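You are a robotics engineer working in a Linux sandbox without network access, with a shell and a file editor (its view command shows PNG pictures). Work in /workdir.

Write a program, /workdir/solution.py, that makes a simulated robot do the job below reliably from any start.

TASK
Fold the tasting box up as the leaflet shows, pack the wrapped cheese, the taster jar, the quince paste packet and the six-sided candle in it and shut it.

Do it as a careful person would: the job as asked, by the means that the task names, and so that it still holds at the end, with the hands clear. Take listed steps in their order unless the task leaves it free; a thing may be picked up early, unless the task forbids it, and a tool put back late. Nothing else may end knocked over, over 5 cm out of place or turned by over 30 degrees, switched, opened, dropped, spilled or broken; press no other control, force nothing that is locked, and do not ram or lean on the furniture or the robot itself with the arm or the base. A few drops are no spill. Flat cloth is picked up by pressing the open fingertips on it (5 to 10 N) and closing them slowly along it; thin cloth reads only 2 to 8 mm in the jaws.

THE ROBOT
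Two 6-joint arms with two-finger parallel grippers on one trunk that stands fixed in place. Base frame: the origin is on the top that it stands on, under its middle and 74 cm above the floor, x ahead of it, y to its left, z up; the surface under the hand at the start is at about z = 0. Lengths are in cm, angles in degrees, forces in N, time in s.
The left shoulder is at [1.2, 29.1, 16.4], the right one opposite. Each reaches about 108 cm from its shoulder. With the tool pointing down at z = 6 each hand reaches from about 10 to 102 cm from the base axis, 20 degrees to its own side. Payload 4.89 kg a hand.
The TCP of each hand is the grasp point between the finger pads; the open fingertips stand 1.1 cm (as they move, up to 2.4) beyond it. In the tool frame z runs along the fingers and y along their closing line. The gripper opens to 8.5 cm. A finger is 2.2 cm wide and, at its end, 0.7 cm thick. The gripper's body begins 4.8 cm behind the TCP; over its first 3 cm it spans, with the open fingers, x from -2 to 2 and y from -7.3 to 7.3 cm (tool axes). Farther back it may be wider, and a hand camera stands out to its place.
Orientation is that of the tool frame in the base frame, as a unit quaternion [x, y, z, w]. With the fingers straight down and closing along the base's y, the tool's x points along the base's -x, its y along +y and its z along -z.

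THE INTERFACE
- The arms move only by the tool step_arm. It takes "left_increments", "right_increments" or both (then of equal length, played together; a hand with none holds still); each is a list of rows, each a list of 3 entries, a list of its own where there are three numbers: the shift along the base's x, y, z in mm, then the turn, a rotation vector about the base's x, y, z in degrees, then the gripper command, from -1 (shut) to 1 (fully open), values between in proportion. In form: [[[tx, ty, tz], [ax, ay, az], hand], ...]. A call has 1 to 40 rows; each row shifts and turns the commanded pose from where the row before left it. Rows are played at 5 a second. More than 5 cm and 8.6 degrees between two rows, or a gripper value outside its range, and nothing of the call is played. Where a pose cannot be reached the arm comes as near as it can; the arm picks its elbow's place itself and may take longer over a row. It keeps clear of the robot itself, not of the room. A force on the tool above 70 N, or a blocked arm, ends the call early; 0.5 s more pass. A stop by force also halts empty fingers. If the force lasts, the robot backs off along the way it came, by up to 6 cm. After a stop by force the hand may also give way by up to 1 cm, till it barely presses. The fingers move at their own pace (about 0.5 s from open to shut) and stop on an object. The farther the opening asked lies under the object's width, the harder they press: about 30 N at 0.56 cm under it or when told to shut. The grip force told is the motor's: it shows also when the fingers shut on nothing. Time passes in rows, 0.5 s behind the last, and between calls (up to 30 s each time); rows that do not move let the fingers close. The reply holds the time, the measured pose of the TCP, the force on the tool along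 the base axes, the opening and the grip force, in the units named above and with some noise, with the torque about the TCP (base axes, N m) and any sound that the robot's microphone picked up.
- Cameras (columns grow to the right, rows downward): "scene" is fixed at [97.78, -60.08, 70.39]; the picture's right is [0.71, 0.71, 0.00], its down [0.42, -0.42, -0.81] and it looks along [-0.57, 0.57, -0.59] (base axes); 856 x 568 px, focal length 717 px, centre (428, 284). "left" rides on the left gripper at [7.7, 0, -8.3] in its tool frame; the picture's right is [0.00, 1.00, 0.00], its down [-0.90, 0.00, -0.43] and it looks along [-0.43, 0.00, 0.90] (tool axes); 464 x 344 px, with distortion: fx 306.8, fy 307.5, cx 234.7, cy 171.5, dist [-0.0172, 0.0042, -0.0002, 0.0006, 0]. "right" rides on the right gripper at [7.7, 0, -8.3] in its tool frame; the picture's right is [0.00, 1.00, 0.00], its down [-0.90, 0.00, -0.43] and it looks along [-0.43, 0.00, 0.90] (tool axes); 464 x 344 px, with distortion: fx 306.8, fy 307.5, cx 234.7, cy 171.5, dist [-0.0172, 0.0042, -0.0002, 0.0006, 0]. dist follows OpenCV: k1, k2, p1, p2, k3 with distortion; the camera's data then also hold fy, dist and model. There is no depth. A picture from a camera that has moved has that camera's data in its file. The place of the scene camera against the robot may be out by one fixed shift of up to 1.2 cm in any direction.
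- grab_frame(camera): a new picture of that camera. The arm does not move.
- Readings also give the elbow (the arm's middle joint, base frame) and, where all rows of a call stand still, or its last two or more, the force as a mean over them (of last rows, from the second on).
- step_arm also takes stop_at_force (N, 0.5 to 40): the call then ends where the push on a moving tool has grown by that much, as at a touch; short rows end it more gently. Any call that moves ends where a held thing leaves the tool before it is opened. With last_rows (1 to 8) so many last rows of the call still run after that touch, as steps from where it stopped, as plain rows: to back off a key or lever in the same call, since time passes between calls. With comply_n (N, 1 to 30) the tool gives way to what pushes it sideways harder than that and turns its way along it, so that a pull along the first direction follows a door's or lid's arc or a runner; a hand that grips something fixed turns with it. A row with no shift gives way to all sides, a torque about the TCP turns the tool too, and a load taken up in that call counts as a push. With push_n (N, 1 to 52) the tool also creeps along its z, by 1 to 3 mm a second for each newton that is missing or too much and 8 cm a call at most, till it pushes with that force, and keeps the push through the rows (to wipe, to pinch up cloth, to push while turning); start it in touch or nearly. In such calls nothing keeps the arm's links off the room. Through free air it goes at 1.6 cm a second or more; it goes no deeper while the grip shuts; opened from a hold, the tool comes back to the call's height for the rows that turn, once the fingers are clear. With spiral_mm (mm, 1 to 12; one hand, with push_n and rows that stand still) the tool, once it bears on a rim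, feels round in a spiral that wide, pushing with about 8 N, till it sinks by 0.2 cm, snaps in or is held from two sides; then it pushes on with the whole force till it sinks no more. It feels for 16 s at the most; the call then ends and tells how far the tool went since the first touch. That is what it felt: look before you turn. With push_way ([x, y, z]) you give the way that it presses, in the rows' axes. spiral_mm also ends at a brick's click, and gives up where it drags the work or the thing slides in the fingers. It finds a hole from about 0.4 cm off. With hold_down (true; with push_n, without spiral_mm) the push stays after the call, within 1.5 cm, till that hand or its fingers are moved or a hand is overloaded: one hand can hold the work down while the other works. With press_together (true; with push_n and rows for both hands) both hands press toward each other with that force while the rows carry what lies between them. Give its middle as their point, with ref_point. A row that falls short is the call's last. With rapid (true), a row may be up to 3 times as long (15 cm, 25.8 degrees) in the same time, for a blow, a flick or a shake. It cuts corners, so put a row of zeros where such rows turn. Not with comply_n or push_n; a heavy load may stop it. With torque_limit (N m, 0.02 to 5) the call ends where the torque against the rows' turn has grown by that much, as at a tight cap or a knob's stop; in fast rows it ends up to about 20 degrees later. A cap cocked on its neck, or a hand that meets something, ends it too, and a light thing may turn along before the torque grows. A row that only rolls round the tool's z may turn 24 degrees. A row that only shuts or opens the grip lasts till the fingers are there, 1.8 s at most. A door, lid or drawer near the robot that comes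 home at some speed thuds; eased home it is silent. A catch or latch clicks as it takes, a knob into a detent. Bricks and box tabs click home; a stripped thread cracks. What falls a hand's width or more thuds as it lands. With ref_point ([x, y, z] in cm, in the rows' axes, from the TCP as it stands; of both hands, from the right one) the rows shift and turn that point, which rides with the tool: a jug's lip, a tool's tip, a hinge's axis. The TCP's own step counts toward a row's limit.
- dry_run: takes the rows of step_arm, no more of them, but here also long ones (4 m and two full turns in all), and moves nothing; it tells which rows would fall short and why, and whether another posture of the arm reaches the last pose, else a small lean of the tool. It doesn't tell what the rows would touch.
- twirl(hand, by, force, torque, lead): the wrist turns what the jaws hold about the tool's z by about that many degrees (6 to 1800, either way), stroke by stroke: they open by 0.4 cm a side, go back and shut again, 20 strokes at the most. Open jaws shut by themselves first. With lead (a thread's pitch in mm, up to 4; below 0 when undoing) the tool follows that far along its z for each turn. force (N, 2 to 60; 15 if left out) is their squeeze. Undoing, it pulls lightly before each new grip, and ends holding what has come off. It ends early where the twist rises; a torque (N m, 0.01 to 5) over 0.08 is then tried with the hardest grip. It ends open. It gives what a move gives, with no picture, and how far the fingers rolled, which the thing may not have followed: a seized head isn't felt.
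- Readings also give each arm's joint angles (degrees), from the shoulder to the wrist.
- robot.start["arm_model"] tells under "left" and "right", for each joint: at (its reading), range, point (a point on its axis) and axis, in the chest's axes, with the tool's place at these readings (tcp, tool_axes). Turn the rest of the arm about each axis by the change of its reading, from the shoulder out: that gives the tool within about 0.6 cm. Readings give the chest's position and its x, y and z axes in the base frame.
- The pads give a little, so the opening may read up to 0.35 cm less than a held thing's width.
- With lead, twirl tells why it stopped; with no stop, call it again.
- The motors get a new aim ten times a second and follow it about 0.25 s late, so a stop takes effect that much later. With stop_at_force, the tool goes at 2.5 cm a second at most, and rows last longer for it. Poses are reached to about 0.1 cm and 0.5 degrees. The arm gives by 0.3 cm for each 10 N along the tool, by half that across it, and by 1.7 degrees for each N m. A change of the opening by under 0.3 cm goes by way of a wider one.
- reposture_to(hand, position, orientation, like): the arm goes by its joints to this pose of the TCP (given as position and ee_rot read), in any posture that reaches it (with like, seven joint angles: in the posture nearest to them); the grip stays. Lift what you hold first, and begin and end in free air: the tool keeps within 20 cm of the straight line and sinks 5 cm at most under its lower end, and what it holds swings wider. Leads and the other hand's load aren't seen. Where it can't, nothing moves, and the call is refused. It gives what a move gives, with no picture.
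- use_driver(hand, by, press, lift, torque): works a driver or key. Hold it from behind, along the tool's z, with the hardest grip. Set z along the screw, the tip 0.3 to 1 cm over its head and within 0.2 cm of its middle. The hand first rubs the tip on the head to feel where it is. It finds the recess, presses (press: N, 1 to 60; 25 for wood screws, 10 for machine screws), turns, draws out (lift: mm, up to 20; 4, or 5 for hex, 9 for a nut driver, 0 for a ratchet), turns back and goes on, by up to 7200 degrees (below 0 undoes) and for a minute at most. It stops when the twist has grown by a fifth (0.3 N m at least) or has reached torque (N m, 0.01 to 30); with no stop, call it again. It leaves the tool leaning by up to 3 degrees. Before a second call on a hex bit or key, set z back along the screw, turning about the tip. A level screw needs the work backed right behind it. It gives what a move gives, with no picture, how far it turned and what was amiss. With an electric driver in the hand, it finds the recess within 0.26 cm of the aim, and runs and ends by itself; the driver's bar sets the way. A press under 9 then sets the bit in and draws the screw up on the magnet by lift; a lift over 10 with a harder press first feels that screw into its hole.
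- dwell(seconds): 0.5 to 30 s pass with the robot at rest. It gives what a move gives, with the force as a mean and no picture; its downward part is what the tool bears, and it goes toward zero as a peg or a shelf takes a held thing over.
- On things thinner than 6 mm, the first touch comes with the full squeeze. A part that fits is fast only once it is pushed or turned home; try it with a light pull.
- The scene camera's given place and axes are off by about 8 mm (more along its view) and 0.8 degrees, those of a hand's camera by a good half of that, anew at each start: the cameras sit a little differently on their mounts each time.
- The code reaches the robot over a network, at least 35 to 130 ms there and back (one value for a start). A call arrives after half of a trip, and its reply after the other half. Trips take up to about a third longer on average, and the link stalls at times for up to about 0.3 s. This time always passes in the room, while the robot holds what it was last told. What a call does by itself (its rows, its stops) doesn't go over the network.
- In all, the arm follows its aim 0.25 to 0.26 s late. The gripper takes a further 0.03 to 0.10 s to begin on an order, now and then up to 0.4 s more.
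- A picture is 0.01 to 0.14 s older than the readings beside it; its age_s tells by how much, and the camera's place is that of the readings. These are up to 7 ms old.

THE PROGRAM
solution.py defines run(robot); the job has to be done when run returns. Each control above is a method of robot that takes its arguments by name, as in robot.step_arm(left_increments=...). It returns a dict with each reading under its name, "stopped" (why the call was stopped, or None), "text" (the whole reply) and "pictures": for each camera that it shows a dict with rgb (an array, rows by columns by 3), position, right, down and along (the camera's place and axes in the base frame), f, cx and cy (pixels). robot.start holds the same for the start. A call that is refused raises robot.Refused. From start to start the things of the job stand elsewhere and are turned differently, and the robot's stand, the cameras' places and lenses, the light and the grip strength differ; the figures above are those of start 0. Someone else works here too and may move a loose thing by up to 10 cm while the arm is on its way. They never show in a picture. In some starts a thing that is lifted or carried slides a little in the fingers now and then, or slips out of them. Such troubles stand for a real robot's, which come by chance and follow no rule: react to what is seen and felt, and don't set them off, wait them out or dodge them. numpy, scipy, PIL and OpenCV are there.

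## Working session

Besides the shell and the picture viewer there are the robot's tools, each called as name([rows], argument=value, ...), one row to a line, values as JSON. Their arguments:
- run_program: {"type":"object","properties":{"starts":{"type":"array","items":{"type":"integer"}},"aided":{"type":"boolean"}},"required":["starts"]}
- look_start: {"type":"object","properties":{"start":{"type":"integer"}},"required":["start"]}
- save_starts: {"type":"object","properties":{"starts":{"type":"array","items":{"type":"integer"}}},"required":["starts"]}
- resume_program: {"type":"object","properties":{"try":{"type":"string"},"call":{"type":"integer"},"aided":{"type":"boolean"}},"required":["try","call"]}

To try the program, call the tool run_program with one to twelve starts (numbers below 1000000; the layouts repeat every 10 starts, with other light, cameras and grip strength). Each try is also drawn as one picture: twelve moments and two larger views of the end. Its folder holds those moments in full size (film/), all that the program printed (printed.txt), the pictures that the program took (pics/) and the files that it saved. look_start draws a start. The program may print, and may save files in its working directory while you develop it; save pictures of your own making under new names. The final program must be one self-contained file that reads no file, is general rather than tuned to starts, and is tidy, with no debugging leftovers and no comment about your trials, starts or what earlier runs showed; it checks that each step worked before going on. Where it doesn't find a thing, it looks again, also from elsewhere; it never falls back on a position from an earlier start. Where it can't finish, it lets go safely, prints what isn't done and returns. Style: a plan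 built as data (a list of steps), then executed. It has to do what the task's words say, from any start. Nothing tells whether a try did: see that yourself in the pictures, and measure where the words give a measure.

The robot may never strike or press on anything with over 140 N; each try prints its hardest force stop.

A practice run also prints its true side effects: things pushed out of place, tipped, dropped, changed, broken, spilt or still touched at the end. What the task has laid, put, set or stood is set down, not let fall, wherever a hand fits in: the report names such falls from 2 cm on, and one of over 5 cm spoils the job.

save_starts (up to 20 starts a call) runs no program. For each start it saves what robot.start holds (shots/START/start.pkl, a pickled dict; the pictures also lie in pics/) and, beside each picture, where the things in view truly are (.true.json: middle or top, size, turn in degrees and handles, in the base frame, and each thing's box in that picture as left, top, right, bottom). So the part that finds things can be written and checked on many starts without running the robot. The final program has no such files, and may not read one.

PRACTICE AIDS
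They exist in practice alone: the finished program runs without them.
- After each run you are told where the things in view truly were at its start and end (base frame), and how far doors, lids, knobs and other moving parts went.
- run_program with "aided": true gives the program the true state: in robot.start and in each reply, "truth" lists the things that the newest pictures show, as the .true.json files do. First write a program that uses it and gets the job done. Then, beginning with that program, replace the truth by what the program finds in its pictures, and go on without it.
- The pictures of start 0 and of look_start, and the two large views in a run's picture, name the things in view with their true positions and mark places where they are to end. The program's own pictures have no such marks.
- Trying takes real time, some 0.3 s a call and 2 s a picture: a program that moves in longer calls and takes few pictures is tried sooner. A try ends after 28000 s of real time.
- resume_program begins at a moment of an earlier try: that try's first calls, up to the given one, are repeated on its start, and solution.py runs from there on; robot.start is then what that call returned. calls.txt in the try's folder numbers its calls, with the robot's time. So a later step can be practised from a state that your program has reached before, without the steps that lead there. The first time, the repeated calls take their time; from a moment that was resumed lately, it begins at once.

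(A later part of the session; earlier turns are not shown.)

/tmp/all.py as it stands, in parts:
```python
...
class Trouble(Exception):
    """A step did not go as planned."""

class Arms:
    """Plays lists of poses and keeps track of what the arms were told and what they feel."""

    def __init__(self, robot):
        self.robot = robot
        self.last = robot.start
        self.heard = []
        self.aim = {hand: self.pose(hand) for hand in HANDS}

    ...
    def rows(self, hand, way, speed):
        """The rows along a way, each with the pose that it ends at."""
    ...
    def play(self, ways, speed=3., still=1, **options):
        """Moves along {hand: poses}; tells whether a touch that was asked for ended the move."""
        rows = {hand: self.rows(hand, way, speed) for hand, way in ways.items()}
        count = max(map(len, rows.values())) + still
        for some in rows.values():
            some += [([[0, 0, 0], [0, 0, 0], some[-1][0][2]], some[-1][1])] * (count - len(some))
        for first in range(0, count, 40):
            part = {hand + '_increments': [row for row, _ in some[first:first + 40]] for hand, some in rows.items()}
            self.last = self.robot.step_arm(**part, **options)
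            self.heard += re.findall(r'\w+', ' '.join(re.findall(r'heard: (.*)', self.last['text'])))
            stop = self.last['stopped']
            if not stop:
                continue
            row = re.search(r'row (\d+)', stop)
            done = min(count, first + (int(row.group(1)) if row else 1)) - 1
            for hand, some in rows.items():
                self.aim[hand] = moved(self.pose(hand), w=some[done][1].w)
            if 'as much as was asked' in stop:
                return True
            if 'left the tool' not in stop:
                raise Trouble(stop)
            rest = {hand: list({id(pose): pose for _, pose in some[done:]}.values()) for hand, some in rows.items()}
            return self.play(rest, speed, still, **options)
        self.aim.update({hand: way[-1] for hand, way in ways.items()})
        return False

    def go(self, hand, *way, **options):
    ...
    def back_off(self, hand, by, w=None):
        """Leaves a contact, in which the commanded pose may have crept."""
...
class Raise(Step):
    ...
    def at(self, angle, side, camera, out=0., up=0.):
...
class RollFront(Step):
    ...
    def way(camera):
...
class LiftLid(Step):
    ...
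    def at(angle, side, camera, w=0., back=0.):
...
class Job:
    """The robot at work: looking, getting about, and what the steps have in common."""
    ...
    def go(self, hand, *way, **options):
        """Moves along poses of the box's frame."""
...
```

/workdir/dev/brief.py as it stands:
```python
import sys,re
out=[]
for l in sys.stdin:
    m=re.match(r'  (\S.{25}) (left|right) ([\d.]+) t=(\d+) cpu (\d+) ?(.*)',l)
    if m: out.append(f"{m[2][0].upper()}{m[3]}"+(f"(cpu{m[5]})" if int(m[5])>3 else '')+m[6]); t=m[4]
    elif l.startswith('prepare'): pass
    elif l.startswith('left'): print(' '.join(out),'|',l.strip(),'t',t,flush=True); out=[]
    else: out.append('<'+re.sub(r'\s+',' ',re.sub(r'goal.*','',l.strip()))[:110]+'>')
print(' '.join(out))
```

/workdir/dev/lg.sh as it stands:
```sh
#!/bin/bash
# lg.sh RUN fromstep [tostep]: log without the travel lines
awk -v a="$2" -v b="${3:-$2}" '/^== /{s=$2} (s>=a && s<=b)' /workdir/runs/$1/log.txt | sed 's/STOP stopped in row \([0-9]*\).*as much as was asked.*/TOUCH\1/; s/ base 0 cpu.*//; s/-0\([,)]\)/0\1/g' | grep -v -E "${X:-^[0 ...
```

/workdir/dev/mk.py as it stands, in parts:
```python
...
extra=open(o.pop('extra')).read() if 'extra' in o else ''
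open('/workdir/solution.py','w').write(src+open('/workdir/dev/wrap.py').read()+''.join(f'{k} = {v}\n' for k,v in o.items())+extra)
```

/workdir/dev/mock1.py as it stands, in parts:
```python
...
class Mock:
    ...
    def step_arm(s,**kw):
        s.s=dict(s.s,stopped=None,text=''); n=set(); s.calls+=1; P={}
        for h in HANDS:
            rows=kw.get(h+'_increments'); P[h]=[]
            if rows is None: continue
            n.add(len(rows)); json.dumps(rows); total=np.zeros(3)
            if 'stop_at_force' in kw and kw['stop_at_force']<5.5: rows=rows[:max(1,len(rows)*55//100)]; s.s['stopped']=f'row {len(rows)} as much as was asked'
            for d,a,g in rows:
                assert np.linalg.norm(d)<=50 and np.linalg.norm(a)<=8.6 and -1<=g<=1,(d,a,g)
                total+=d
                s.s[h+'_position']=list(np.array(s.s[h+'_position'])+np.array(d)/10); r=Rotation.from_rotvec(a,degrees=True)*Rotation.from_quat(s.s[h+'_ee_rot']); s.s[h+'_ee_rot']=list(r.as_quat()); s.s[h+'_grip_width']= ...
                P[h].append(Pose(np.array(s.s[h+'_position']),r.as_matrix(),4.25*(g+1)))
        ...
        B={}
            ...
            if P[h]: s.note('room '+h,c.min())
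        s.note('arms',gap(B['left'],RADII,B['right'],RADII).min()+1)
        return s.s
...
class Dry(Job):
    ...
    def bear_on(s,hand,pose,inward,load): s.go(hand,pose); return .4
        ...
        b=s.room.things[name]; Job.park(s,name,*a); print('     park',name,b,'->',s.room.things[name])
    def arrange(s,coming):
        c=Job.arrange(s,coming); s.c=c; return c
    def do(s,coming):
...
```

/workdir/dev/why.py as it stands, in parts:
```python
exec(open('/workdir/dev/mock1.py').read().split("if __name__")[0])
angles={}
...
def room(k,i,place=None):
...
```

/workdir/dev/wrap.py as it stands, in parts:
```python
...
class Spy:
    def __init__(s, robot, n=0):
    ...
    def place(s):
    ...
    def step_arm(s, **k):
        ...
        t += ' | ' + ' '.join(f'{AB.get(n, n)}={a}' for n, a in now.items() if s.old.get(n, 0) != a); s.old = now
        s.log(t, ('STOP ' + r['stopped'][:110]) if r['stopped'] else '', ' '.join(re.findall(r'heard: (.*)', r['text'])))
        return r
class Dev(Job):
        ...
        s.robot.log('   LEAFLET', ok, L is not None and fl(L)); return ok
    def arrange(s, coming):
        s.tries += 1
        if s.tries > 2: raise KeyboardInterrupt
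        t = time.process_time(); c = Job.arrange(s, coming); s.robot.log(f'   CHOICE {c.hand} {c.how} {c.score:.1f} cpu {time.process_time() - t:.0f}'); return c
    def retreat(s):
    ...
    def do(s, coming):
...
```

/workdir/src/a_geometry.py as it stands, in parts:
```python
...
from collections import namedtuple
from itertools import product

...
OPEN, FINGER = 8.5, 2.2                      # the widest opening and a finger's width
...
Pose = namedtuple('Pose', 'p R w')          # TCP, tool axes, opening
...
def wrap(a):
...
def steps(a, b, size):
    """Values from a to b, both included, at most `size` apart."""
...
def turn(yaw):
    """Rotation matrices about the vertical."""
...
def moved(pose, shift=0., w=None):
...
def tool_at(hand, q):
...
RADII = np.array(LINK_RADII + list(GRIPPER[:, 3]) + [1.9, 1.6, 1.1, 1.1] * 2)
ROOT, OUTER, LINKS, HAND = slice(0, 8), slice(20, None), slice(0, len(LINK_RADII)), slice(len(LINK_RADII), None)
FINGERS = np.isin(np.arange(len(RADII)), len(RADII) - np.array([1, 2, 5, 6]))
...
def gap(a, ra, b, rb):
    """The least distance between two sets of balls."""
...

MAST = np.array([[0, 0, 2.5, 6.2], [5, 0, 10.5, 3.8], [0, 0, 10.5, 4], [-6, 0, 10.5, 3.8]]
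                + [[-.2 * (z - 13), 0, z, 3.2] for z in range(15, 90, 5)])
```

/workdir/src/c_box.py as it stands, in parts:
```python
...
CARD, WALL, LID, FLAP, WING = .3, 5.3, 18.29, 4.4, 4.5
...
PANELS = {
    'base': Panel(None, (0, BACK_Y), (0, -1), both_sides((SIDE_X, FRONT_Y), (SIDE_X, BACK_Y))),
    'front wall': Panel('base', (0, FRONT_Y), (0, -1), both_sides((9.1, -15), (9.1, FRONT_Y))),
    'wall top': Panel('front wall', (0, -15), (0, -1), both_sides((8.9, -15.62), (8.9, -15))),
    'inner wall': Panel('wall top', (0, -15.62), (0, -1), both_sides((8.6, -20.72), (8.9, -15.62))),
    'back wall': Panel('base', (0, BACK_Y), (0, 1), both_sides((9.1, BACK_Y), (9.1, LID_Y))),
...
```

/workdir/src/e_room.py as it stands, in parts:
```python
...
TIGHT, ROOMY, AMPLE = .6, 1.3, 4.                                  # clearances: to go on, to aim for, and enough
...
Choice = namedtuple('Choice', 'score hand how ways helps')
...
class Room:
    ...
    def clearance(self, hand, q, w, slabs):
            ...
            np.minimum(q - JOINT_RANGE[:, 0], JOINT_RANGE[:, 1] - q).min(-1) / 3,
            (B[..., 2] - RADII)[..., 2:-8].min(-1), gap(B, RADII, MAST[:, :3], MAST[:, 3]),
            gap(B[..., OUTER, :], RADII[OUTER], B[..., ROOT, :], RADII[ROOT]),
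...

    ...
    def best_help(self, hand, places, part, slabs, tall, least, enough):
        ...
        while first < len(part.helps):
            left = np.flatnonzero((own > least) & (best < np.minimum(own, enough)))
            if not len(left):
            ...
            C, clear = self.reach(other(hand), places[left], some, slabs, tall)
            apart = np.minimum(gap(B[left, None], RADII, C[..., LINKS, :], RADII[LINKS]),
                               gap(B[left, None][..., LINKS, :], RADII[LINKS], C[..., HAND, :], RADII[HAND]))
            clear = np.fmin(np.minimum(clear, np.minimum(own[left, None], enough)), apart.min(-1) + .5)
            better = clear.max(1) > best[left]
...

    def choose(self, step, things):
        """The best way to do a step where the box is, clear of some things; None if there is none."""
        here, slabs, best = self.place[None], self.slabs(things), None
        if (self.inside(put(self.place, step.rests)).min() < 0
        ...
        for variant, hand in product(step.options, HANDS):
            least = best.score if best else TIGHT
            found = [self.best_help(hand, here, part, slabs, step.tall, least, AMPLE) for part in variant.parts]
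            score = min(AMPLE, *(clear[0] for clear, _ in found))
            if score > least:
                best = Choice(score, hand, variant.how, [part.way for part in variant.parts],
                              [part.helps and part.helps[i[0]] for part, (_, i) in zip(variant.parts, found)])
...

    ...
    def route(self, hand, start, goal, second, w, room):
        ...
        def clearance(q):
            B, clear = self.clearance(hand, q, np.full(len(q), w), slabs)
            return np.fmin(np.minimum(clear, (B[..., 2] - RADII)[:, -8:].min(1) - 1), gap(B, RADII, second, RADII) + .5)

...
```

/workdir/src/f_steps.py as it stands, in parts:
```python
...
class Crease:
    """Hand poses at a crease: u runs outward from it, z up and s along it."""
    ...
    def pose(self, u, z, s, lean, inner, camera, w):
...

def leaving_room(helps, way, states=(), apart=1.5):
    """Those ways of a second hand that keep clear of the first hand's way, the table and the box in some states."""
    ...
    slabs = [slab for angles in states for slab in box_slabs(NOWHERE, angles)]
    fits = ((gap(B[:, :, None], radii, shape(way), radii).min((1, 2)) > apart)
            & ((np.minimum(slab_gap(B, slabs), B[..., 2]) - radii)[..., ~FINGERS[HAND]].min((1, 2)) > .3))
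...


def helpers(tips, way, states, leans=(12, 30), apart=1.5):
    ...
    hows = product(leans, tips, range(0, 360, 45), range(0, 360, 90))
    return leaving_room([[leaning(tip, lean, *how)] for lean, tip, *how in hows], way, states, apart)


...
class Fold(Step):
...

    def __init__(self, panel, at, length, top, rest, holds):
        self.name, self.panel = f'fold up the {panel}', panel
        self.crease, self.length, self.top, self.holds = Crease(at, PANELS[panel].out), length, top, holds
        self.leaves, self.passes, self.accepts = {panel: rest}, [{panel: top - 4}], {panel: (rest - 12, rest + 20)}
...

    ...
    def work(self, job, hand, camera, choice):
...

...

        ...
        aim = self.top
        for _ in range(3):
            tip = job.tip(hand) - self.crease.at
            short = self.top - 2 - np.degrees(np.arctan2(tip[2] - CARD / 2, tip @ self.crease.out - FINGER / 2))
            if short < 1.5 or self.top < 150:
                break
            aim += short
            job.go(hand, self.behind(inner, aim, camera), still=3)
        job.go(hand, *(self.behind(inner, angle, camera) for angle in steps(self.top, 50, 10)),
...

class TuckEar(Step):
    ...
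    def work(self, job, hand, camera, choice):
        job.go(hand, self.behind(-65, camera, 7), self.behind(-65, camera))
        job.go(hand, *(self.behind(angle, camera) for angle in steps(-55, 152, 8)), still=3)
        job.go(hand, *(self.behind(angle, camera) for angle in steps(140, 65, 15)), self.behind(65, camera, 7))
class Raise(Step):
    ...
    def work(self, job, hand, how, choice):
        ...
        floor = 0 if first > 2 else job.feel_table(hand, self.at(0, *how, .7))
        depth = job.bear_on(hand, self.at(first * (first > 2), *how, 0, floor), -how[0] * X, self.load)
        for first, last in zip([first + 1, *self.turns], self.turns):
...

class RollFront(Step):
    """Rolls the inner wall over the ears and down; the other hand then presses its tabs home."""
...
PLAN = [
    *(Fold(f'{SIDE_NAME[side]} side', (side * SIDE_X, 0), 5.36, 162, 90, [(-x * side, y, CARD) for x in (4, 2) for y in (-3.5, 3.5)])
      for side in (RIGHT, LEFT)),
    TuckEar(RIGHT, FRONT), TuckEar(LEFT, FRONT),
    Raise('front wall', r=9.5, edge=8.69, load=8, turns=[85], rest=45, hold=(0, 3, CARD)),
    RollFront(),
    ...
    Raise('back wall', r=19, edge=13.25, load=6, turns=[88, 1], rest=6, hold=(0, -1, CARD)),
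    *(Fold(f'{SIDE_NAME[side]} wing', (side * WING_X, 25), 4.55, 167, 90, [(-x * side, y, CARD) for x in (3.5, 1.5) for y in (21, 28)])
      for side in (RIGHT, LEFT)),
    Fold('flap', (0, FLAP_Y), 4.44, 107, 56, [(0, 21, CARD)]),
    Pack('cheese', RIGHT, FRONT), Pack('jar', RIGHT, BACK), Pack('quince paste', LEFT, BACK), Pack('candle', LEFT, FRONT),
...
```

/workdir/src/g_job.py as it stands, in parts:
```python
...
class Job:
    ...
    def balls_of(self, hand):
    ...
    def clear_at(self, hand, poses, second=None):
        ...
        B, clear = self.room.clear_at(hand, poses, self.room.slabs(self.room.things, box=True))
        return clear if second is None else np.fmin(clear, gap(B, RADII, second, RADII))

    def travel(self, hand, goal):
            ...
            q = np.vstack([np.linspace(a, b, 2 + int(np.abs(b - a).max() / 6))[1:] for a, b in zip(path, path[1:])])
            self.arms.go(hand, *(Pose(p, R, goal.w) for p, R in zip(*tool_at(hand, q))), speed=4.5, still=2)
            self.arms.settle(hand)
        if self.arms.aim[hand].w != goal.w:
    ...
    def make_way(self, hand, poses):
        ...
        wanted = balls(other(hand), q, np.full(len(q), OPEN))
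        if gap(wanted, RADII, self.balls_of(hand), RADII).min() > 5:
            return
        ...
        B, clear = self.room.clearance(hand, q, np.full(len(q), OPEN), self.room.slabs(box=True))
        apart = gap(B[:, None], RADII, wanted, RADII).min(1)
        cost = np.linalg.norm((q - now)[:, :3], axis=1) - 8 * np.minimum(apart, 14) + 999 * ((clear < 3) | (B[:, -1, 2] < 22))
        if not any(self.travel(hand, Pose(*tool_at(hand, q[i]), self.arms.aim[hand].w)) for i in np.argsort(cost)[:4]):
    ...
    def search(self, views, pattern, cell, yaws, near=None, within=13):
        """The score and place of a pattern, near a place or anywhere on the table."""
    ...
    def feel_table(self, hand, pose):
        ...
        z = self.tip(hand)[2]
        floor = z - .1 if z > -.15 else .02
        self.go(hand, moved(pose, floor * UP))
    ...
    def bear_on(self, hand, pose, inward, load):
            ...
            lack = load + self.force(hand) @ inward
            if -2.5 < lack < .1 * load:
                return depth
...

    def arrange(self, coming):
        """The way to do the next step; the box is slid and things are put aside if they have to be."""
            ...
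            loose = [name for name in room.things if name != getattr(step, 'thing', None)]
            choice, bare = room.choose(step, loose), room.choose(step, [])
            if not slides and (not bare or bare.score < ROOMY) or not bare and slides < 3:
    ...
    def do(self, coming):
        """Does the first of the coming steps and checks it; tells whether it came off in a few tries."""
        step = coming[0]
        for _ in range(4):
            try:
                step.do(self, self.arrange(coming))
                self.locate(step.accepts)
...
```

```bash
cd /workdir && cat > dev/ed.py <<'E'
def sub(f,a,b,n=1):
    import glob
    f=glob.glob(f'/workdir/src/{f}*.py')[0] if '/' not in f else f
    s=open(f).read(); assert s.count(a)>=1,(f,a); open(f,'w').write(s.replace(a,b) if n==0 else s.replace(a,b,n))
def between(f,a,b,new):
    import glob
    f=glob.glob(f'/workdir/src/{f}*.py')[0] if '/' not in f else f
    s=open(f).read(); i=s.index(a); j=s.index(b,i+1) if b else len(s); open(f,'w').write(s[:i]+new+s[j:])
E
python3 - <<'E'
exec(open('/workdir/dev/ed.py').read())
sub('a_',"ROOT, OUTER,","""BERTH = RADII + np.pad([0, .5, 1, 1.3, 1, 1, 1.3, 2, 3, 4, .5, 1.5, 4.2] + [.5] * 7 + [2, 1.5, 1.5, .5, .3], (0, 18))    # kept by the controller
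ROOT, OUTER,""")
sub('a_',"MAST = np.array",'''def apart(a, b):
    """How far the balls of two arms are from where the controller stops them."""
    return gap(a, BERTH, b, BERTH) + .5


MAST = np.array''')
sub('e_',"gap(B, RADII, MAST[:, :3], MAST[:, 3]),","gap(B, BERTH, MAST[:, :3], MAST[:, 3]) + 1,")
sub('e_',"""            apart = np.minimum(gap(B[left, None], RADII, C[..., LINKS, :], RADII[LINKS]),
                               gap(B[left, None][..., LINKS, :], RADII[LINKS], C[..., HAND, :], RADII[HAND]))
            clear = np.fmin(np.minimum(clear, np.minimum(own[left, None], enough)), apart.min(-1) + .5)""",
"""            between = np.minimum(gap(B[left, None], BERTH, C[..., LINKS, :], BERTH[LINKS]),
                                 gap(B[left, None][..., LINKS, :], BERTH[LINKS], C[..., HAND, :], BERTH[HAND]))
            clear = np.fmin(np.minimum(clear, np.minimum(own[left, None], enough)), between.min(-1) + .5)""")
sub('e_',"gap(B, RADII, second, RADII) + .5)","apart(B, second))")
sub('g_',"gap(B, RADII, second, RADII))","apart(B, second))")
sub('g_',"gap(wanted, RADII, self.balls_of(hand), RADII).min() > 5","apart(wanted, self.balls_of(hand)).min() > 4")
sub('g_',"apart = gap(B[:, None], RADII, wanted, RADII).min(1)","between = apart(B[:, None], wanted).min(1)")
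sub('g_',"np.minimum(apart, 14)","np.minimum(between, 14)")
sub('f_',"apart=1.5","least=1.5",0); sub('f_',"> apart)","> least)"); sub('f_',"states, apart)","states, least)"); sub('f_',"apart=0","least=0")
sub('/workdir/dev/mock1.py',"gap(B['left'],RADII,B['right'],RADII).min()+1","apart(B['left'],B['right']).min()+.5")
# shortfall
sub('b_',"""            if not stop:
                continue
""","""            short = re.search(r'row \\d+: ([^;]*); short by ([\\d.]+) cm and ([\\d.]+) degrees', self.last['text'])
            if short and not stop and max(float(short[2]), float(short[3]) / 6) > .45:
                self.aim.update({hand: moved(self.pose(hand), w=some[min(count, first + 40) - 1][1].w) for hand, some in rows.items()})
                raise OutOfReach(short[1])
            if not stop:
                continue
""")
sub('b_',"class Arms:",'''class OutOfReach(Trouble):
    """The controller did not let an arm go all the way."""


class Arms:''')
sub('g_',"""            self.arms.go(hand, *(Pose(p, R, goal.w) for p, R in zip(*tool_at(hand, q))), speed=4.5, still=2)
""","""            with suppress(OutOfReach):
                self.arms.go(hand, *(Pose(p, R, goal.w) for p, R in zip(*tool_at(hand, q))), speed=4.5, still=2)
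""")
sub('a_',"from itertools","from contextlib import suppress\nfrom itertools")
# choose with memory
sub('e_','''    def choose(self, step, things):
        """The best way to do a step where the box is, clear of some things; None if there is none."""
        here, slabs, best = self.place[None], self.slabs(things), None''','''    def choose(self, step, things, tried=()):
        """The best way to do a step where the box is, clear of some things; None if there is none."""
        here, slabs, best, top = self.place[None], self.slabs(things), None, -np.inf''')
sub('e_',"""            least = best.score if best else TIGHT
""","""            shunned = 2 * sum(choice.hand == hand and choice.how is variant.how for choice in tried)
            least = max(TIGHT, top + shunned)
""")
sub('e_',"""                best = Choice(score,""","""                top = score - shunned
                best = Choice(score,""")
sub('g_',"def arrange(self, coming):","def arrange(self, coming, tried):")
sub('g_',"room.choose(step, loose), room","room.choose(step, loose, tried), room")
sub('g_',"""        step = coming[0]
        for _ in range(4):
            try:
                step.do(self, self.arrange(coming))""","""        step, tried = coming[0], []
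        for _ in range(4):
            try:
                tried.append(self.arrange(coming, tried))
                step.do(self, tried[-1])""")
sub('/workdir/dev/mock1.py',"def arrange(s,coming):\n        c=Job.arrange(s,coming)","def arrange(s,*a):\n        c=Job.arrange(s,*a)")
sub('/workdir/dev/wrap.py',"def arrange(s, coming):","def arrange(s, coming, tried):"); sub('/workdir/dev/wrap.py',"Job.arrange(s, coming)","Job.arrange(s, coming, tried)")
sub('/workdir/dev/wrap.py',"' '.join(re.findall(r'heard: (.*)', r['text'])))","' '.join(re.findall(r'heard: (.*)', r['text']) + re.findall(r'row \\d+: [^;]*; short by [^;)]*', r['text'])))")
# Fold: hold time
sub('f_',"def __init__(self, panel, at, length, top, rest, holds):","def __init__(self, panel, at, length, top, dwell, rest, holds):")
sub('f_',"self.crease, self.length, self.top, self.holds = Crease(at, PANELS[panel].out), length, top, holds","self.crease, self.length = Crease(at, PANELS[panel].out), length\n        self.top, self.dwell, self.holds = top, dwell, holds")
sub('f_',"""        for _ in range(3):
            tip = job.tip(hand) - self.crease.at
            short = self.top - 2 - np.degrees(np.arctan2(tip[2] - CARD / 2, tip @ self.crease.out - FINGER / 2))
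            if short < 1.5 or self.top < 150:
                break
            aim += short
""","""        for _ in range(self.dwell):
            tip = job.tip(hand) - self.crease.at
            aim += self.top - 2 - np.degrees(np.arctan2(tip[2] - CARD / 2, tip @ self.crease.out - FINGER / 2))
""")
sub('f_',"5.36, 162, 90,","5.36, 163, 3, 91,"); sub('f_',"4.55, 167, 90,","4.55, 167, 1, 90,"); sub('f_',"4.44, 107, 56,","4.44, 107, 0, 56,")
sub('f_',"steps(-55, 152, 8)), still=3)","steps(-55, 154, 8)), still=8)")
# Raise with push_n
between('f_',"        depth = job.bear_on(hand, self.at(first","class RollFront","""        depth = job.bear_on(hand, self.at(first * (first > 2), *how, 0, floor), -how[0] * X, self.load + 1)
        for first, last in zip([first + 1, *self.turns], self.turns):
            job.go(hand, *(self.at(angle, *how, -depth) for angle in steps(first, last, 35 / self.r)), still=3,
                   push_n=self.load, push_way=list(turn(job.room.place[2]) @ X * -how[0]))
            if last > 45 and abs(job.tip(hand)[0]) < self.edge - 1:
                raise Trouble(f'the {self.panel} slipped off the fingers')
        job.arms.back_off(hand, turn(job.room.place[2]) @ X * 2 * how[0])
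        job.go(hand, self.at(last, *how, 1.5, 5))


""")
sub('f_',"load=8, turns=[85]","load=9, turns=[85]")
sub('g_',"if -2.5 < lack < .1 * load:","if -.17 * load < lack < .1 * load:")
sub('g_',"floor = z - .1 if","floor = z - .06 if")
E
grep -n "BERTH =" src/a_geometry.py | cut -c1-50
(timeout 900 python3 dev/mock1.py 5 0 9 | python3 dev/brief.py > /tmp/m1.txt 2>&1 &  timeout 900 python3 dev/mock1.py 4 6 7 | python3 dev/brief.py > /tmp/m2.txt 2>&1; wait; cat /tmp/m1.txt /tmp/m2.txt)
```

```text
158:BERTH = RADII + np.pad([0, .5, 1, 1.3, 1, 1, 1
<== 5> <survey 73 {}> R4.0 L3.4 R4.0 R4.0 R4.0 R3.6 <stroke [48.5 -5.1 3.4] -> [ 40.5 -5.1 -11.6] > L2.3 <stroke [ 40.5 -5.1 -11.6] -> [ 50.5 -14.1 -4.1] > L2.5(cpu4) L4.0 R4.0 L3.9 L2.2 R4.0 L4.0 L4.0 <park candle [ 61.3 30.1 149. ] -> [ 40. 32. 180.]> L4.0 R2.9 <stroke [ 50.5 -14.1 -4.1] -> [ 50.5 -14.1 25.9] > L2.7(cpu17) <stroke [ 50.5 -14.1 25.9] -> [ 46.5 -23.1 -4.1] > L1.0(cpu10) | left 0 calls 342 t 915
<== 0> <survey 76 {}> R3.2 L4.0 R3.7 <stroke [ 50.6 -12.3 -15. ] -> [48.6 -9.3 7.5] > R2.2(cpu4) R3.9 R2.4 <park candle [ 31.4 38.2 139. ] -> [32. 60. 0.]> <stroke [48.6 -9.3 7.5] -> [42.6 2.7 -0. ] > L2.3 <tuck in the left back ear: the jar cannot be moved to a better place> <TROUBLE> | left 12 calls 156 t 437
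<== 9> <survey 77 {}> R3.2 L3.7 R4.0 R1.5 R3.7 <stroke [ 48.8 -20.9 -7.7] -> [ 44.8 -20.9 -7.7] > R2.4(cpu4) <stroke [ 44.8 -20.9 -7.7] -> [ 44.8 -8.9 -67.7] > R2.5 L4.0 R1.5 <stroke [ 44.8 -8.9 -67.7] -> [ 44.8 -26.9 -7.7] > R2.2 L3.3 L4.0 R4.0 R4.0 L4.0 L4.0 L4.0 L2.3 <stroke [ 44.8 -26.9 -7.7] -> [ 42.8 -32.9 -7.7] > L1.6(cpu10) | left 0 calls 328 t 864

<== 4> <survey 68 {}> L4.0 <park jar [ 16.9 -22.3 -96. ] -> [ 32. 36. 270.]> <stroke [21.7 0.8 25.5] -> [29.7 0.8 48. ] > L4.0 R4.0 R2.4 L4.0 L4.0 L4.0 <park cheese [ 28.5 -25.4 -63. ] -> [32. 64. 90.]> <stroke [29.7 0.8 48. ] -> [ 31.7 -14.2 3. ] > L2.2 L3.7 L4.0 L4.0 L3.2 L4.0 L4.0 <park quince paste [ 19.6 -33.7 86. ] -> [ 32. 36. 270.]> L4.0 L4.0 L4.0 L4.0 <stroke [ 31.7 -14.2 3. ] -> [ 25.7 -8.2 -57. ] > L2.5 | left 0 calls 355 t 990
<== 6> <survey 67 {}> L4.0 <stroke [24.5 4.2 13.8] -> [32.5 4.2 -1.2] > L2.6 R4.0 R3.1 R4.0 <park cheese [ 32.5 -22.5 180. ] -> [ 24. 68. 270.]> R2.6 L4.0 L1.6 L2.3 L4.0 <stroke [32.5 4.2 -1.2] -> [30.5 -7.8 -1.2] > L2.1 L2.5 L4.0 L4.0 L4.0 R4.0 L4.0 L4.0 <stroke [30.5 -7.8 -1.2] -> [ 26.5 -1.8 -46.2] > L2.1 | left 0 calls 334 t 902
<== 7> <survey 70 {}> R4.0 <park quince paste [ 27.2 -20.8 234. ] -> [32. 60. 0.]> <stroke [ 21. 2.1 -19.8] -> [ 29. 2.1 -19.8] > L3.2 R4.0 <stroke [ 29. 2.1 -19.8] -> [31. 2.1 2.7] > R4.0 L4.0 R2.9 L4.0 L2.7 L2.2 L4.0 <stroke [31. 2.1 2.7] -> [29. -9.9 -4.8] > L2.6 L3.4 L4.0 <park jar [ 3.9 -17. 63. ] -> [ 20. 68. 270.]> L4.0{'arms': -2.5} L4.0 L4.0 L4.0 L4.0 <stroke [29. -9.9 -4.8] -> [ 27. -6.9 -57.3] > L2.8(cpu5) | left 0 calls 350 t 954
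```

```bash
cd /workdir && python3 dev/mk.py TROUBLES=2
```

```text
(no output)
```

run_program(starts=[5,6], aided=true)

```text
start 5: the program ran to its end; ended at 366 s after 211 calls; force stops 1, the hardest at 73 N; side effects: none; picture: runs/042_start5/film.png
truly, at the start (base frame, cm): tasting box middle [48.5, -5.1, 0.2], turned 3.0 degrees; wrapped cheese middle [56.2, -30.7, 1.4], turned 122.0 degrees; tasting box inside top [48.5, -4.9, 0.3], turned 3.0 degrees; taster jar middle [33.1, -33.2, 1.6], turned -99.0 degrees; quince paste packet middle [25.3, -18.0, 1.2], turned -149.0 degrees; six-sided candle middle [61.3, 30.1, 1.3], turned 149.0 degrees; tasting box right front ear middle [61.0, -16.6, 0.2], turned to -0.0 degrees (shut 90.0, open 0.0); tasting box inner wall middle [49.6, -23.3, 0.2], turned to -0.0 degrees (shut 90.0, open 0.0); tasting box wall top middle [49.4, -20.4, 0.2], turned to -0.0 degrees (shut 90.0, open 0.0); tasting box front wall middle [49.2, -17.4, 0.2], turned to -0.0 degrees (shut 90.0, open 0.0); tasting box right lid wing middle [57.8, 20.0, 0.2], turned to 0.0 degrees (shut 90.0, open 0.0); tasting box lid middle [47.1, 19.0, 0.2], turned to 0.0 degrees (shut 90.0, open 0.0); tasting box right back ear middle [59.6, 7.8, 0.2], turned to 0.0 degrees (shut 90.0, open 0.0); tasting box back wall middle [47.8, 7.2, 0.2], turned to -0.0 degrees (shut 90.0, open 0.0); tasting box right side middle [60.3, -4.4, 0.2], turned to 0.0 degrees (shut 90.0, open 0.0); tasting box lid flap middle [46.4, 30.3, 0.2], turned to 0.0 degrees (shut 90.0, open 0.0)
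truly, at the end (base frame, cm): tasting box middle [48.2, -4.9, 0.2], turned 2.0 degrees; wrapped cheese middle [56.2, -30.7, 1.4], turned 122.0 degrees; tasting box inside top [48.2, -4.8, 0.3], turned 2.0 degrees; taster jar middle [33.1, -33.2, 1.6], turned -99.0 degrees; quince paste packet middle [25.3, -18.0, 1.2], turned -149.0 degrees; six-sided candle middle [61.3, 30.1, 1.3], turned 149.0 degrees; tasting box inner wall middle [48.7, -15.5, 6.1], turned to 51.4 degrees (shut 90.0, open 0.0); tasting box right side middle [57.3, -4.5, 2.8], turned to 91.8 degrees (shut 90.0, open 0.0); tasting box wall top middle [48.8, -17.9, 4.6], turned to 51.6 degrees (shut 90.0, open 0.0); tasting box left side middle [39.2, -5.3, 2.8], turned to 91.8 degrees (shut 90.0, open 0.0); tasting box left front ear middle [42.5, -14.6, 2.7], turned to 88.5 degrees (shut 90.0, open 0.0); tasting box front wall middle [48.7, -16.3, 2.2], turned to 49.8 degrees (shut 90.0, open 0.0); tasting box right back ear middle [58.8, 7.0, 2.9], turned to -41.9 degrees (shut 90.0, open 0.0); tasting box back wall middle [47.7, 7.4, 0.2], turned to 0.1 degrees (shut 90.0, open 0.0); tasting box right front ear middle [54.8, -14.1, 2.7], turned to 88.5 degrees (shut 90.0, open 0.0); tasting box left back ear middle [36.7, 6.1, 2.9], turned to -41.4 degrees (shut 90.0, open 0.0)
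truly, parts that move: tasting box right front ear turns from 90 (shut) to 0 (open) degrees: -0 at the start, -78.9 to 151.7 on the way, 88.5 at the end; tasting box inner wall turns from 90 (shut) to 0 (open) degrees: -0 at the start, -0 to 82.7 on the way, 51.4 at the end; tasting box wall top turns from 90 (shut) to 0 (open) degrees: -0 at the start, -0 to 96.6 on the way, 51.6 at the end; tasting box front wall turns from 90 (shut) to 0 (open) degrees: -0 at the start, -0 to 88.9 on the way, 49.8 at the end; tasting box right lid wing turns from 90 (shut) to 0 (open) degrees: 0 at the start, 0 to 0.5 on the way, 0.5 at the end; tasting box lid turns from 90 (shut) to 0 (open) degrees: 0 at the start, -0.3 to 0 on the way, -0.1 at the end; tasting box right back ear turns from 90 (shut) to 0 (open) degrees: 0 at the start, -78.9 to 0 on the way, -41.9 at the end; tasting box back wall turns from 90 (shut) to 0 (open) degrees: -0 at the start, -0.1 to 0.3 on the way, 0.1 at the end
heard 0 of two tabs click
roll the inner wall over and click its tabs home: it did not stay
roll the inner wall over and click its tabs home: stopped in row 34 (right hand): the force on the tool passed its limit at 73 N (the readings are from after the stop); the commanded pose is now the measured one
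left 14 clock 365.3

start 6: the program ran to its end; ended at 420 s after 238 calls; force stops 0; side effects: none; picture: runs/042_start6/film.png
truly, at the start (base frame, cm): tasting box middle [24.5, 4.2, 0.2], turned 14.0 degrees; wrapped cheese middle [32.5, -22.5, 1.4], turned 180.0 degrees; taster jar middle [32.4, -33.4, 1.6], turned -11.0 degrees; quince paste packet middle [16.8, -25.2, 1.2], turned 166.0 degrees; six-sided candle middle [31.4, 57.7, 1.3], turned -137.0 degrees; tasting box right side middle [35.9, 7.0, 0.2], turned to 0.0 degrees (shut 90.0, open 0.0); tasting box right back ear middle [33.0, 18.9, 0.2], turned to 0.0 degrees (shut 90.0, open 0.0)
truly, at the end (base frame, cm): tasting box middle [32.5, -2.9, 0.2], turned -4.0 degrees; wrapped cheese middle [32.5, -22.5, 1.4], turned 180.0 degrees; tasting box inside top [32.5, -2.7, 0.3], turned -4.0 degrees; taster jar middle [32.4, -33.4, 1.6], turned -11.0 degrees; quince paste packet middle [16.8, -25.2, 1.2], turned 166.0 degrees; six-sided candle middle [31.4, 57.7, 1.3], turned -137.0 degrees; tasting box right side middle [41.7, -3.5, 2.8], turned to 88.7 degrees (shut 90.0, open 0.0); tasting box inner wall middle [31.8, -13.4, 5.9], turned to 63.8 degrees (shut 90.0, open 0.0); tasting box right front ear middle [38.1, -12.8, 2.9], turned to 86.2 degrees (shut 90.0, open 0.0); tasting box wall top middle [31.6, -15.8, 4.6], turned to 43.5 degrees (shut 90.0, open 0.0); tasting box front wall middle [31.7, -14.2, 2.2], turned to 51.2 degrees (shut 90.0, open 0.0); tasting box left front ear middle [25.7, -11.9, 2.7], turned to 88.5 degrees (shut 90.0, open 0.0); tasting box right back ear middle [44.4, 7.9, 2.8], turned to -42.0 degrees (shut 90.0, open 0.0);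 tasting box left side middle [23.4, -2.3, 2.8], turned to 91.6 degrees (shut 90.0, open 0.0); tasting box back wall middle [33.3, 9.4, 0.2], turned to -0.0 degrees (shut 90.0, open 0.0); tasting box left back ear middle [22.2, 9.3, 2.9], turned to -41.7 degrees (shut 90.0, open 0.0)
truly, parts that move: tasting box right side turns from 90 (shut) to 0 (open) degrees: 0 at the start, 0 to 161.3 on the way, 88.7 at the end; tasting box right back ear turns from 90 (shut) to 0 (open) degrees: 0 at the start, -78.9 to 0 on the way, -42 at the end; tasting box left front ear turns from 90 (shut) to 0 (open) degrees: -0 at the start, -78.8 to 153.5 on the way, 88.5 at the end; tasting box left side turns from 90 (shut) to 0 (open) degrees: 0 at the start, 0 to 161.3 on the way, 91.6 at the end; tasting box front wall turns from 90 (shut) to 0 (open) degrees: -0 at the start, -0 to 88.9 on the way, 51.2 at the end; tasting box wall top turns from 90 (shut) to 0 (open) degrees: -0 at the start, -0 to 97.5 on the way, 43.5 at the end; tasting box inner wall turns from 90 (shut) to 0 (open) degrees: -0 at the start, -0 to 110.2 on the way, 63.8 at the end; tasting box left back ear turns from 90 (shut) to 0 (open) degrees: 0 at the start, -78.9 to 0.2 on the way, -41.7 at the end
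heard 0 of two tabs click
roll the inner wall over and click its tabs home: it did not stay
heard 0 of two tabs click
roll the inner wall over and click its tabs home: it did not stay
left 14 clock 419.4
```

```bash
cd /workdir; dev/lg.sh 042_start5 4 5 | grep -v -E "hold_down" | head -42; echo; dev/lg.sh 042_start6 4 5 | grep -v -E "hold_down" | head -42; cat dev/e22.py dev/e18.py
```

```text
== 4 raise the front wall at call 135
   CHOICE right (-1, -1) 4.0 cpu 0
   SEE#22 True err (0.04,-0.03,0.01) lfe:78/83
   SEE#23 True err (0.06,-0.02,-0.01) lfe:78/83
147 264s work lF(-5,1,47) R8 tip(-10.46,-19.23,0.74) w0.00 F(0,0,0) |   
148 266s touch<feel_table lF(-3,1,48) R6 tip(-10.48,-19.18,0.02) w0.00 F(1,0,0) |  TOUCH6
149 266s feel_table<work lF(-4,1,47) R2 tip(-10.39,-19.22,0.01) w0.00 F(-1,1,2) |   
150 268s bear_on<work lF(-3,1,48) R6 tip(-9.72,-19.26,0.03) w0.00 F(-10,-2,4) |   
151 274s work lF(1,1,47) R27 tip(-9.71,-10.51,9.35) w0.00 F(-9,-1,0) | fw=81 wt=6 iw=4 rs=86 rfe=88 ls=86 lfe=88 at=(48.5,-4.9,3.5)  
152 276s back_off<work lF(1,0,46) R3 tip(-11.45,-10.44,9.38) w0.00 F(1,0,0) | fw=38 wt=1 iw=1 rfe=83 lfe=83  
153 277s work lF(1,1,46) R3 tip(-11.51,-10.43,14.42) w0.00 F(1,-1,-1) |   
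155 280s back_off<let_go L5 tip(-0.36,3.13,5.39) w0.01 F(0,0,0) | at=(48.4,-4.9,3.6)  
   SEE#24 True err (0.08,-0.05,0.00) 
== 5 roll the inner wall over and click its tabs home at call 159
   CHOICE right -1 2.9 cpu 0
   SEE#26 True err (0.01,-0.03,-0.15) 
   SEE#27 True err (0.03,-0.03,-0.18) 
171 297s work lF(-2,0,47) R20 tip(-2.60,-12.27,7.88) w4.01 F(0,-1,-1) | fw=88 wt=4 iw=4 rs=85 rfe=89 ls=85 lfe=89 at=(48.5,-4.9,3.6)  
172 306s work lF(-2,0,47) R39 tip(-2.50,-8.95,2.71) w1.87 F(1,13,10) | fw=89 wt=97 iw=63 rs=90 rfe=90 ls=90 lfe=90  
173 307s back_off<let_go L5 tip(-0.37,3.59,5.46) w0.01 F(0,-1,0) rF(-3,0,17) | wt=96 iw=65 at=(48.5,-5.2,3.8)  
174 309s travel<let_go L5 tip(-0.22,3.50,15.53) w0.01 F(1,0,1) rF(-3,0,15) | wt=95 iw=66  
175 313s travel<bring L15 tip(7.36,-9.10,8.72) w0.01 F(0,0,0) rF(0,0,13) | wt=93 iw=69 at=(48.4,-5.2,3.8)  
176 314s work L2 tip(7.48,-9.08,7.03) w0.01 F(0,1,0) rF(-1,0,16) | wt=92 iw=70  
177 316s touch<work L10 tip(7.58,-9.21,5.66) w0.01 F(0,0,3) | wt=84 iw=81 at=(48.5,-5.1,3.7) TOUCH10
178 318s press<work L6 tip(7.60,-9.18,5.61) w0.01 F(-1,1,10) rF(1,0,4) | at=(48.5,-5.1,3.5)  
179 320s press<work L6 tip(7.59,-9.19,5.59) w0.01 F(-1,0,16) | iw=82  
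180 322s press<work L6 tip(7.60,-9.20,5.58) w0.01 F(-5,1,27) rF(-2,-1,4) |   
181 323s press<work L6 tip(7.59,-9.20,5.57) w0.01 F(-6,2,39) |   
182 325s back_off<work L4 tip(7.54,-9.16,7.60) w0.01 F(0,0,0) rF(-1,-1,4) | wt=83 iw=83 at=(48.5,-5.1,3.7)  
183 326s work R3 tip(-2.48,-8.98,2.90) w4.04 F(0,1,1) | fw=87 wt=79 iw=64 at=(48.5,-5.1,3.8)  
184 328s work R4 tip(-2.00,-9.64,9.89) w4.04 F(0,0,0) | fw=51 wt=55 iw=48 rfe=88 lfe=88 at=(48.3,-4.6,1.8)  
   SEE#28 True err (-0.02,-0.07,-0.07) wt:89/55 iw:90/48
   CHOICE right -1 2.9 cpu 0
   SEE#29 True err (-0.06,-0.07,-0.11) wt:88/55 iw:90/48
   SEE#30 True err (-0.05,-0.03,-0.16) wt:88/55 iw:90/48
201 347s work lF(-2,2,46) R21 tip(-2.68,-12.23,7.83) w4.04 F(0,0,0) |   
202 354s work R39 tip(-2.39,-7.12,4.94) w1.72 F(2,-3,10) | fw=62 wt=48 iw=72 rs=92 rfe=90 ls=92 lbe=-41 lfe=90 at=(48.2,-4.9,2.6) STOP stopped in row 34 (right hand): the force on the tool p
   RETREAT <run_path>.Trouble: stopped in row 34 (right hand): the force on the tool passed its limit at 73 N (the readings are from after the stop); the commanded pose is now the measured o
203 355s retreat<retreat lF(0,0,6) R2 tip(-2.39,-7.14,4.91) w1.72 F(1,-1,8) |   
204 356s back_off<retreat R5 tip(-2.51,-7.31,6.64) w1.45 F(0,0,0) | fw=50 wt=56 iw=56 rfe=88 lfe=88 at=(48.2,-4.9,2.4) STOP stopped in row 3 (right hand): the held thing left the tool; the c
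205 357s back_off<retreat R4 tip(-2.37,-7.93,10.81) w1.45 F(-1,1,0) | wt=52 iw=51  
206 359s back_off<let_go L5 tip(0.01,3.15,7.41) w0.01 F(0,0,0) |   

== 4 raise the front wall at call 148
   CHOICE right (1, 1) 4.0 cpu 0
   SEE#24 True err (0.00,-0.02,-0.31) 
   SEE#25 True err (-0.00,0.00,-0.41) 
160 285s work lF(-4,0,46) R9 tip(10.27,-19.41,0.80) w0.00 F(0,0,0) |   
161 287s touch<feel_table lF(-4,0,47) R6 tip(10.30,-19.27,-0.27) w0.00 F(1,0,0) |   
162 288s feel_table<work lF(-3,0,47) R2 tip(10.30,-19.26,0.10) w0.00 F(0,0,0) |   
163 290s bear_on<work lF(-4,0,47) R6 tip(9.77,-19.21,0.15) w0.00 F(8,-1,0) | at=(32.4,4.2,-2.1)  
164 291s bear_on<work lF(-5,1,47) R4 tip(9.75,-19.22,0.15) w0.00 F(8,-2,1) |   
165 292s bear_on<work lF(-4,1,47) R4 tip(9.77,-19.20,0.16) w0.00 F(8,1,0) | at=(32.3,4.2,-2.3)  
166 294s bear_on<work lF(-6,1,48) R4 tip(9.69,-19.25,0.18) w0.00 F(8,-1,0) | at=(32.3,4.2,-2.4)  
167 295s bear_on<work lF(-5,1,48) R4 tip(9.73,-19.23,0.18) w0.00 F(7,-1,0) | at=(32.3,4.2,-2.6)  
168 297s bear_on<work lF(-6,1,48) R4 tip(9.78,-19.22,0.20) w0.00 F(9,-1,0) | at=(32.3,4.2,-3.0)  
169 303s work lF(-7,1,49) R27 tip(9.73,-10.47,9.59) w0.00 F(10,-1,-1) | fw=80 wt=6 iw=5 rs=85 rfe=88 ls=87 lfe=88 at=(32.2,4.2,-3.7)  
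170 304s back_off<work lF(-7,1,48) R3 tip(11.45,-10.28,9.51) w0.00 F(0,0,-1) | fw=38 wt=1 iw=1 rfe=82 lfe=84  
171 305s work lF(-7,3,48) R3 tip(11.66,-10.26,14.47) w0.00 F(0,0,0) |   
173 309s back_off<let_go L5 tip(-0.26,3.21,5.70) w0.00 F(0,0,0) | at=(32.2,4.2,-3.8)  
   SEE#26 True err (0.02,-0.04,-0.07) rs:91/85
== 5 roll the inner wall over and click its tabs home at call 177
   CHOICE right -1 1.2 cpu 0
   SEE#28 True err (-0.04,-0.01,-0.16) 
   SEE#29 True err (-0.13,-0.00,-0.16) 
189 330s work lF(-2,2,47) R20 tip(-2.63,-12.23,7.89) w3.97 F(-1,-1,0) | fw=88 wt=4 iw=3 rs=84 rfe=89 ls=86 lfe=89 at=(32.2,4.2,-3.6)  
190 339s work lF(-2,2,47) R39 tip(-2.61,-8.94,2.72) w1.93 F(-1,10,13) | fw=89 wt=98 iw=62 rs=91 rfe=90 ls=91 lfe=90  
191 340s back_off<let_go L5 tip(-0.54,3.27,5.68) w0.00 F(0,0,0) rF(-1,4,14) | wt=97 iw=63 at=(32.2,4.1,-3.7)  
193 345s travel<bring L11 tip(6.09,-9.21,8.77) w0.00 F(0,0,0) rF(-1,3,15) | wt=96 iw=64 at=(32.2,4.0,-3.7)  
194 346s work L2 tip(5.79,-9.13,7.06) w0.00 F(0,0,0) rF(-1,4,13) |   
195 348s touch<work L10 tip(5.61,-9.22,6.14) w0.00 F(0,0,1) | wt=95 iw=65 rs=90 at=(32.2,4.0,-3.5) TOUCH8
196 350s press<work L6 tip(5.63,-9.20,6.09) w0.00 F(-2,1,13) | iw=66 at=(32.2,4.0,-3.7)  
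197 352s press<work L6 tip(5.65,-9.20,6.07) w0.00 F(-4,2,17) |   
198 354s press<work L6 tip(5.67,-9.22,6.06) w0.00 F(-6,4,29) |   
199 355s press<work L6 tip(5.66,-9.21,6.04) w0.00 F(-7,3,40) | at=(32.2,4.0,-3.8)  
200 357s back_off<work L4 tip(5.56,-9.11,8.62) w0.00 F(0,-1,0) | wt=94 iw=67 at=(32.2,4.0,-3.7)  
201 358s work R3 tip(-2.62,-8.74,2.98) w4.09 F(1,1,2) | fw=87 wt=86 iw=52 ls=90 at=(32.2,3.8,-3.5)  
202 360s work R4 tip(-2.67,-9.03,9.79) w4.04 F(0,0,0) | fw=51 wt=56 iw=38 rfe=88 lfe=88 at=(32.1,4.1,-3.6)  
   SEE#30 True err (-0.39,-3.40,-0.30) lbe:-37/-42 fw:93/51 wt:89/56 iw:90/38
   HELPED
   CHOICE right -1 1.2 cpu 0
   SEE#31 True err (-0.10,0.01,-0.59) 
   SEE#32 True err (-0.15,0.04,-0.50) 
219 383s work lF(-3,2,48) R21 tip(-2.74,-12.11,7.87) w4.04 F(0,0,0) |   
220 392s work lF(-3,-2,46) R39 tip(-2.58,-8.01,4.34) w4.57 F(-7,23,48) | fw=76 wt=17 iw=106 rs=91 rfe=92 ls=92 lfe=92 at=(32.1,4.0,-3.8)  
def run(robot):
    x=X(robot); x.g['right']=1.0/4.25-1; x.grab('scene')
    H=Hinge(x,'right',[0,-9.7],[0,-1],[-1,0])
    free(x,'left'); c,B=x.frame(); x.angles()
    R=B@tool([0,-.7,-.7],x=[-1,0,0]); P=lambda z:(c+B@[7,-9.25,z]-2.38*R[:,2],R,-1)
    x.go(left=[P(9),P(6.8)],hold=1); x.show(); x.touch('left',[0,0,-1.5],f=5); x.show(); x.angles()
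    for f in (10,18,28,40):
        x.shift('left',[0,0,0],hold=5,push_n=f,push_way=[0,0,-1]); x.show(f'press {f}'); x.angles()
    x.grab('scene'); free(x,'left'); x.angles()
    H.go([H(-.3,2.3,0,4,0)],hold=3); H.log('open')
    H.go([H(-.3,14,0,4,0)],hold=1); H.log('away'); x.grab('scene'); x.grab('right')
def run(robot):
    x=X(robot); x.grab('scene')
    hold(x,'left',[0,1,.3],[0,-.67,-.74],[-1,0,0],f=48)
    for sg in (-1,1): wall(x,'right',sg,-4.5,[0,-1])
    x.grab('scene'); ears(x,'right',-1); x.grab('scene')
    front_up(x,'right'); x.grab('scene'); front_roll(x,'right')
```

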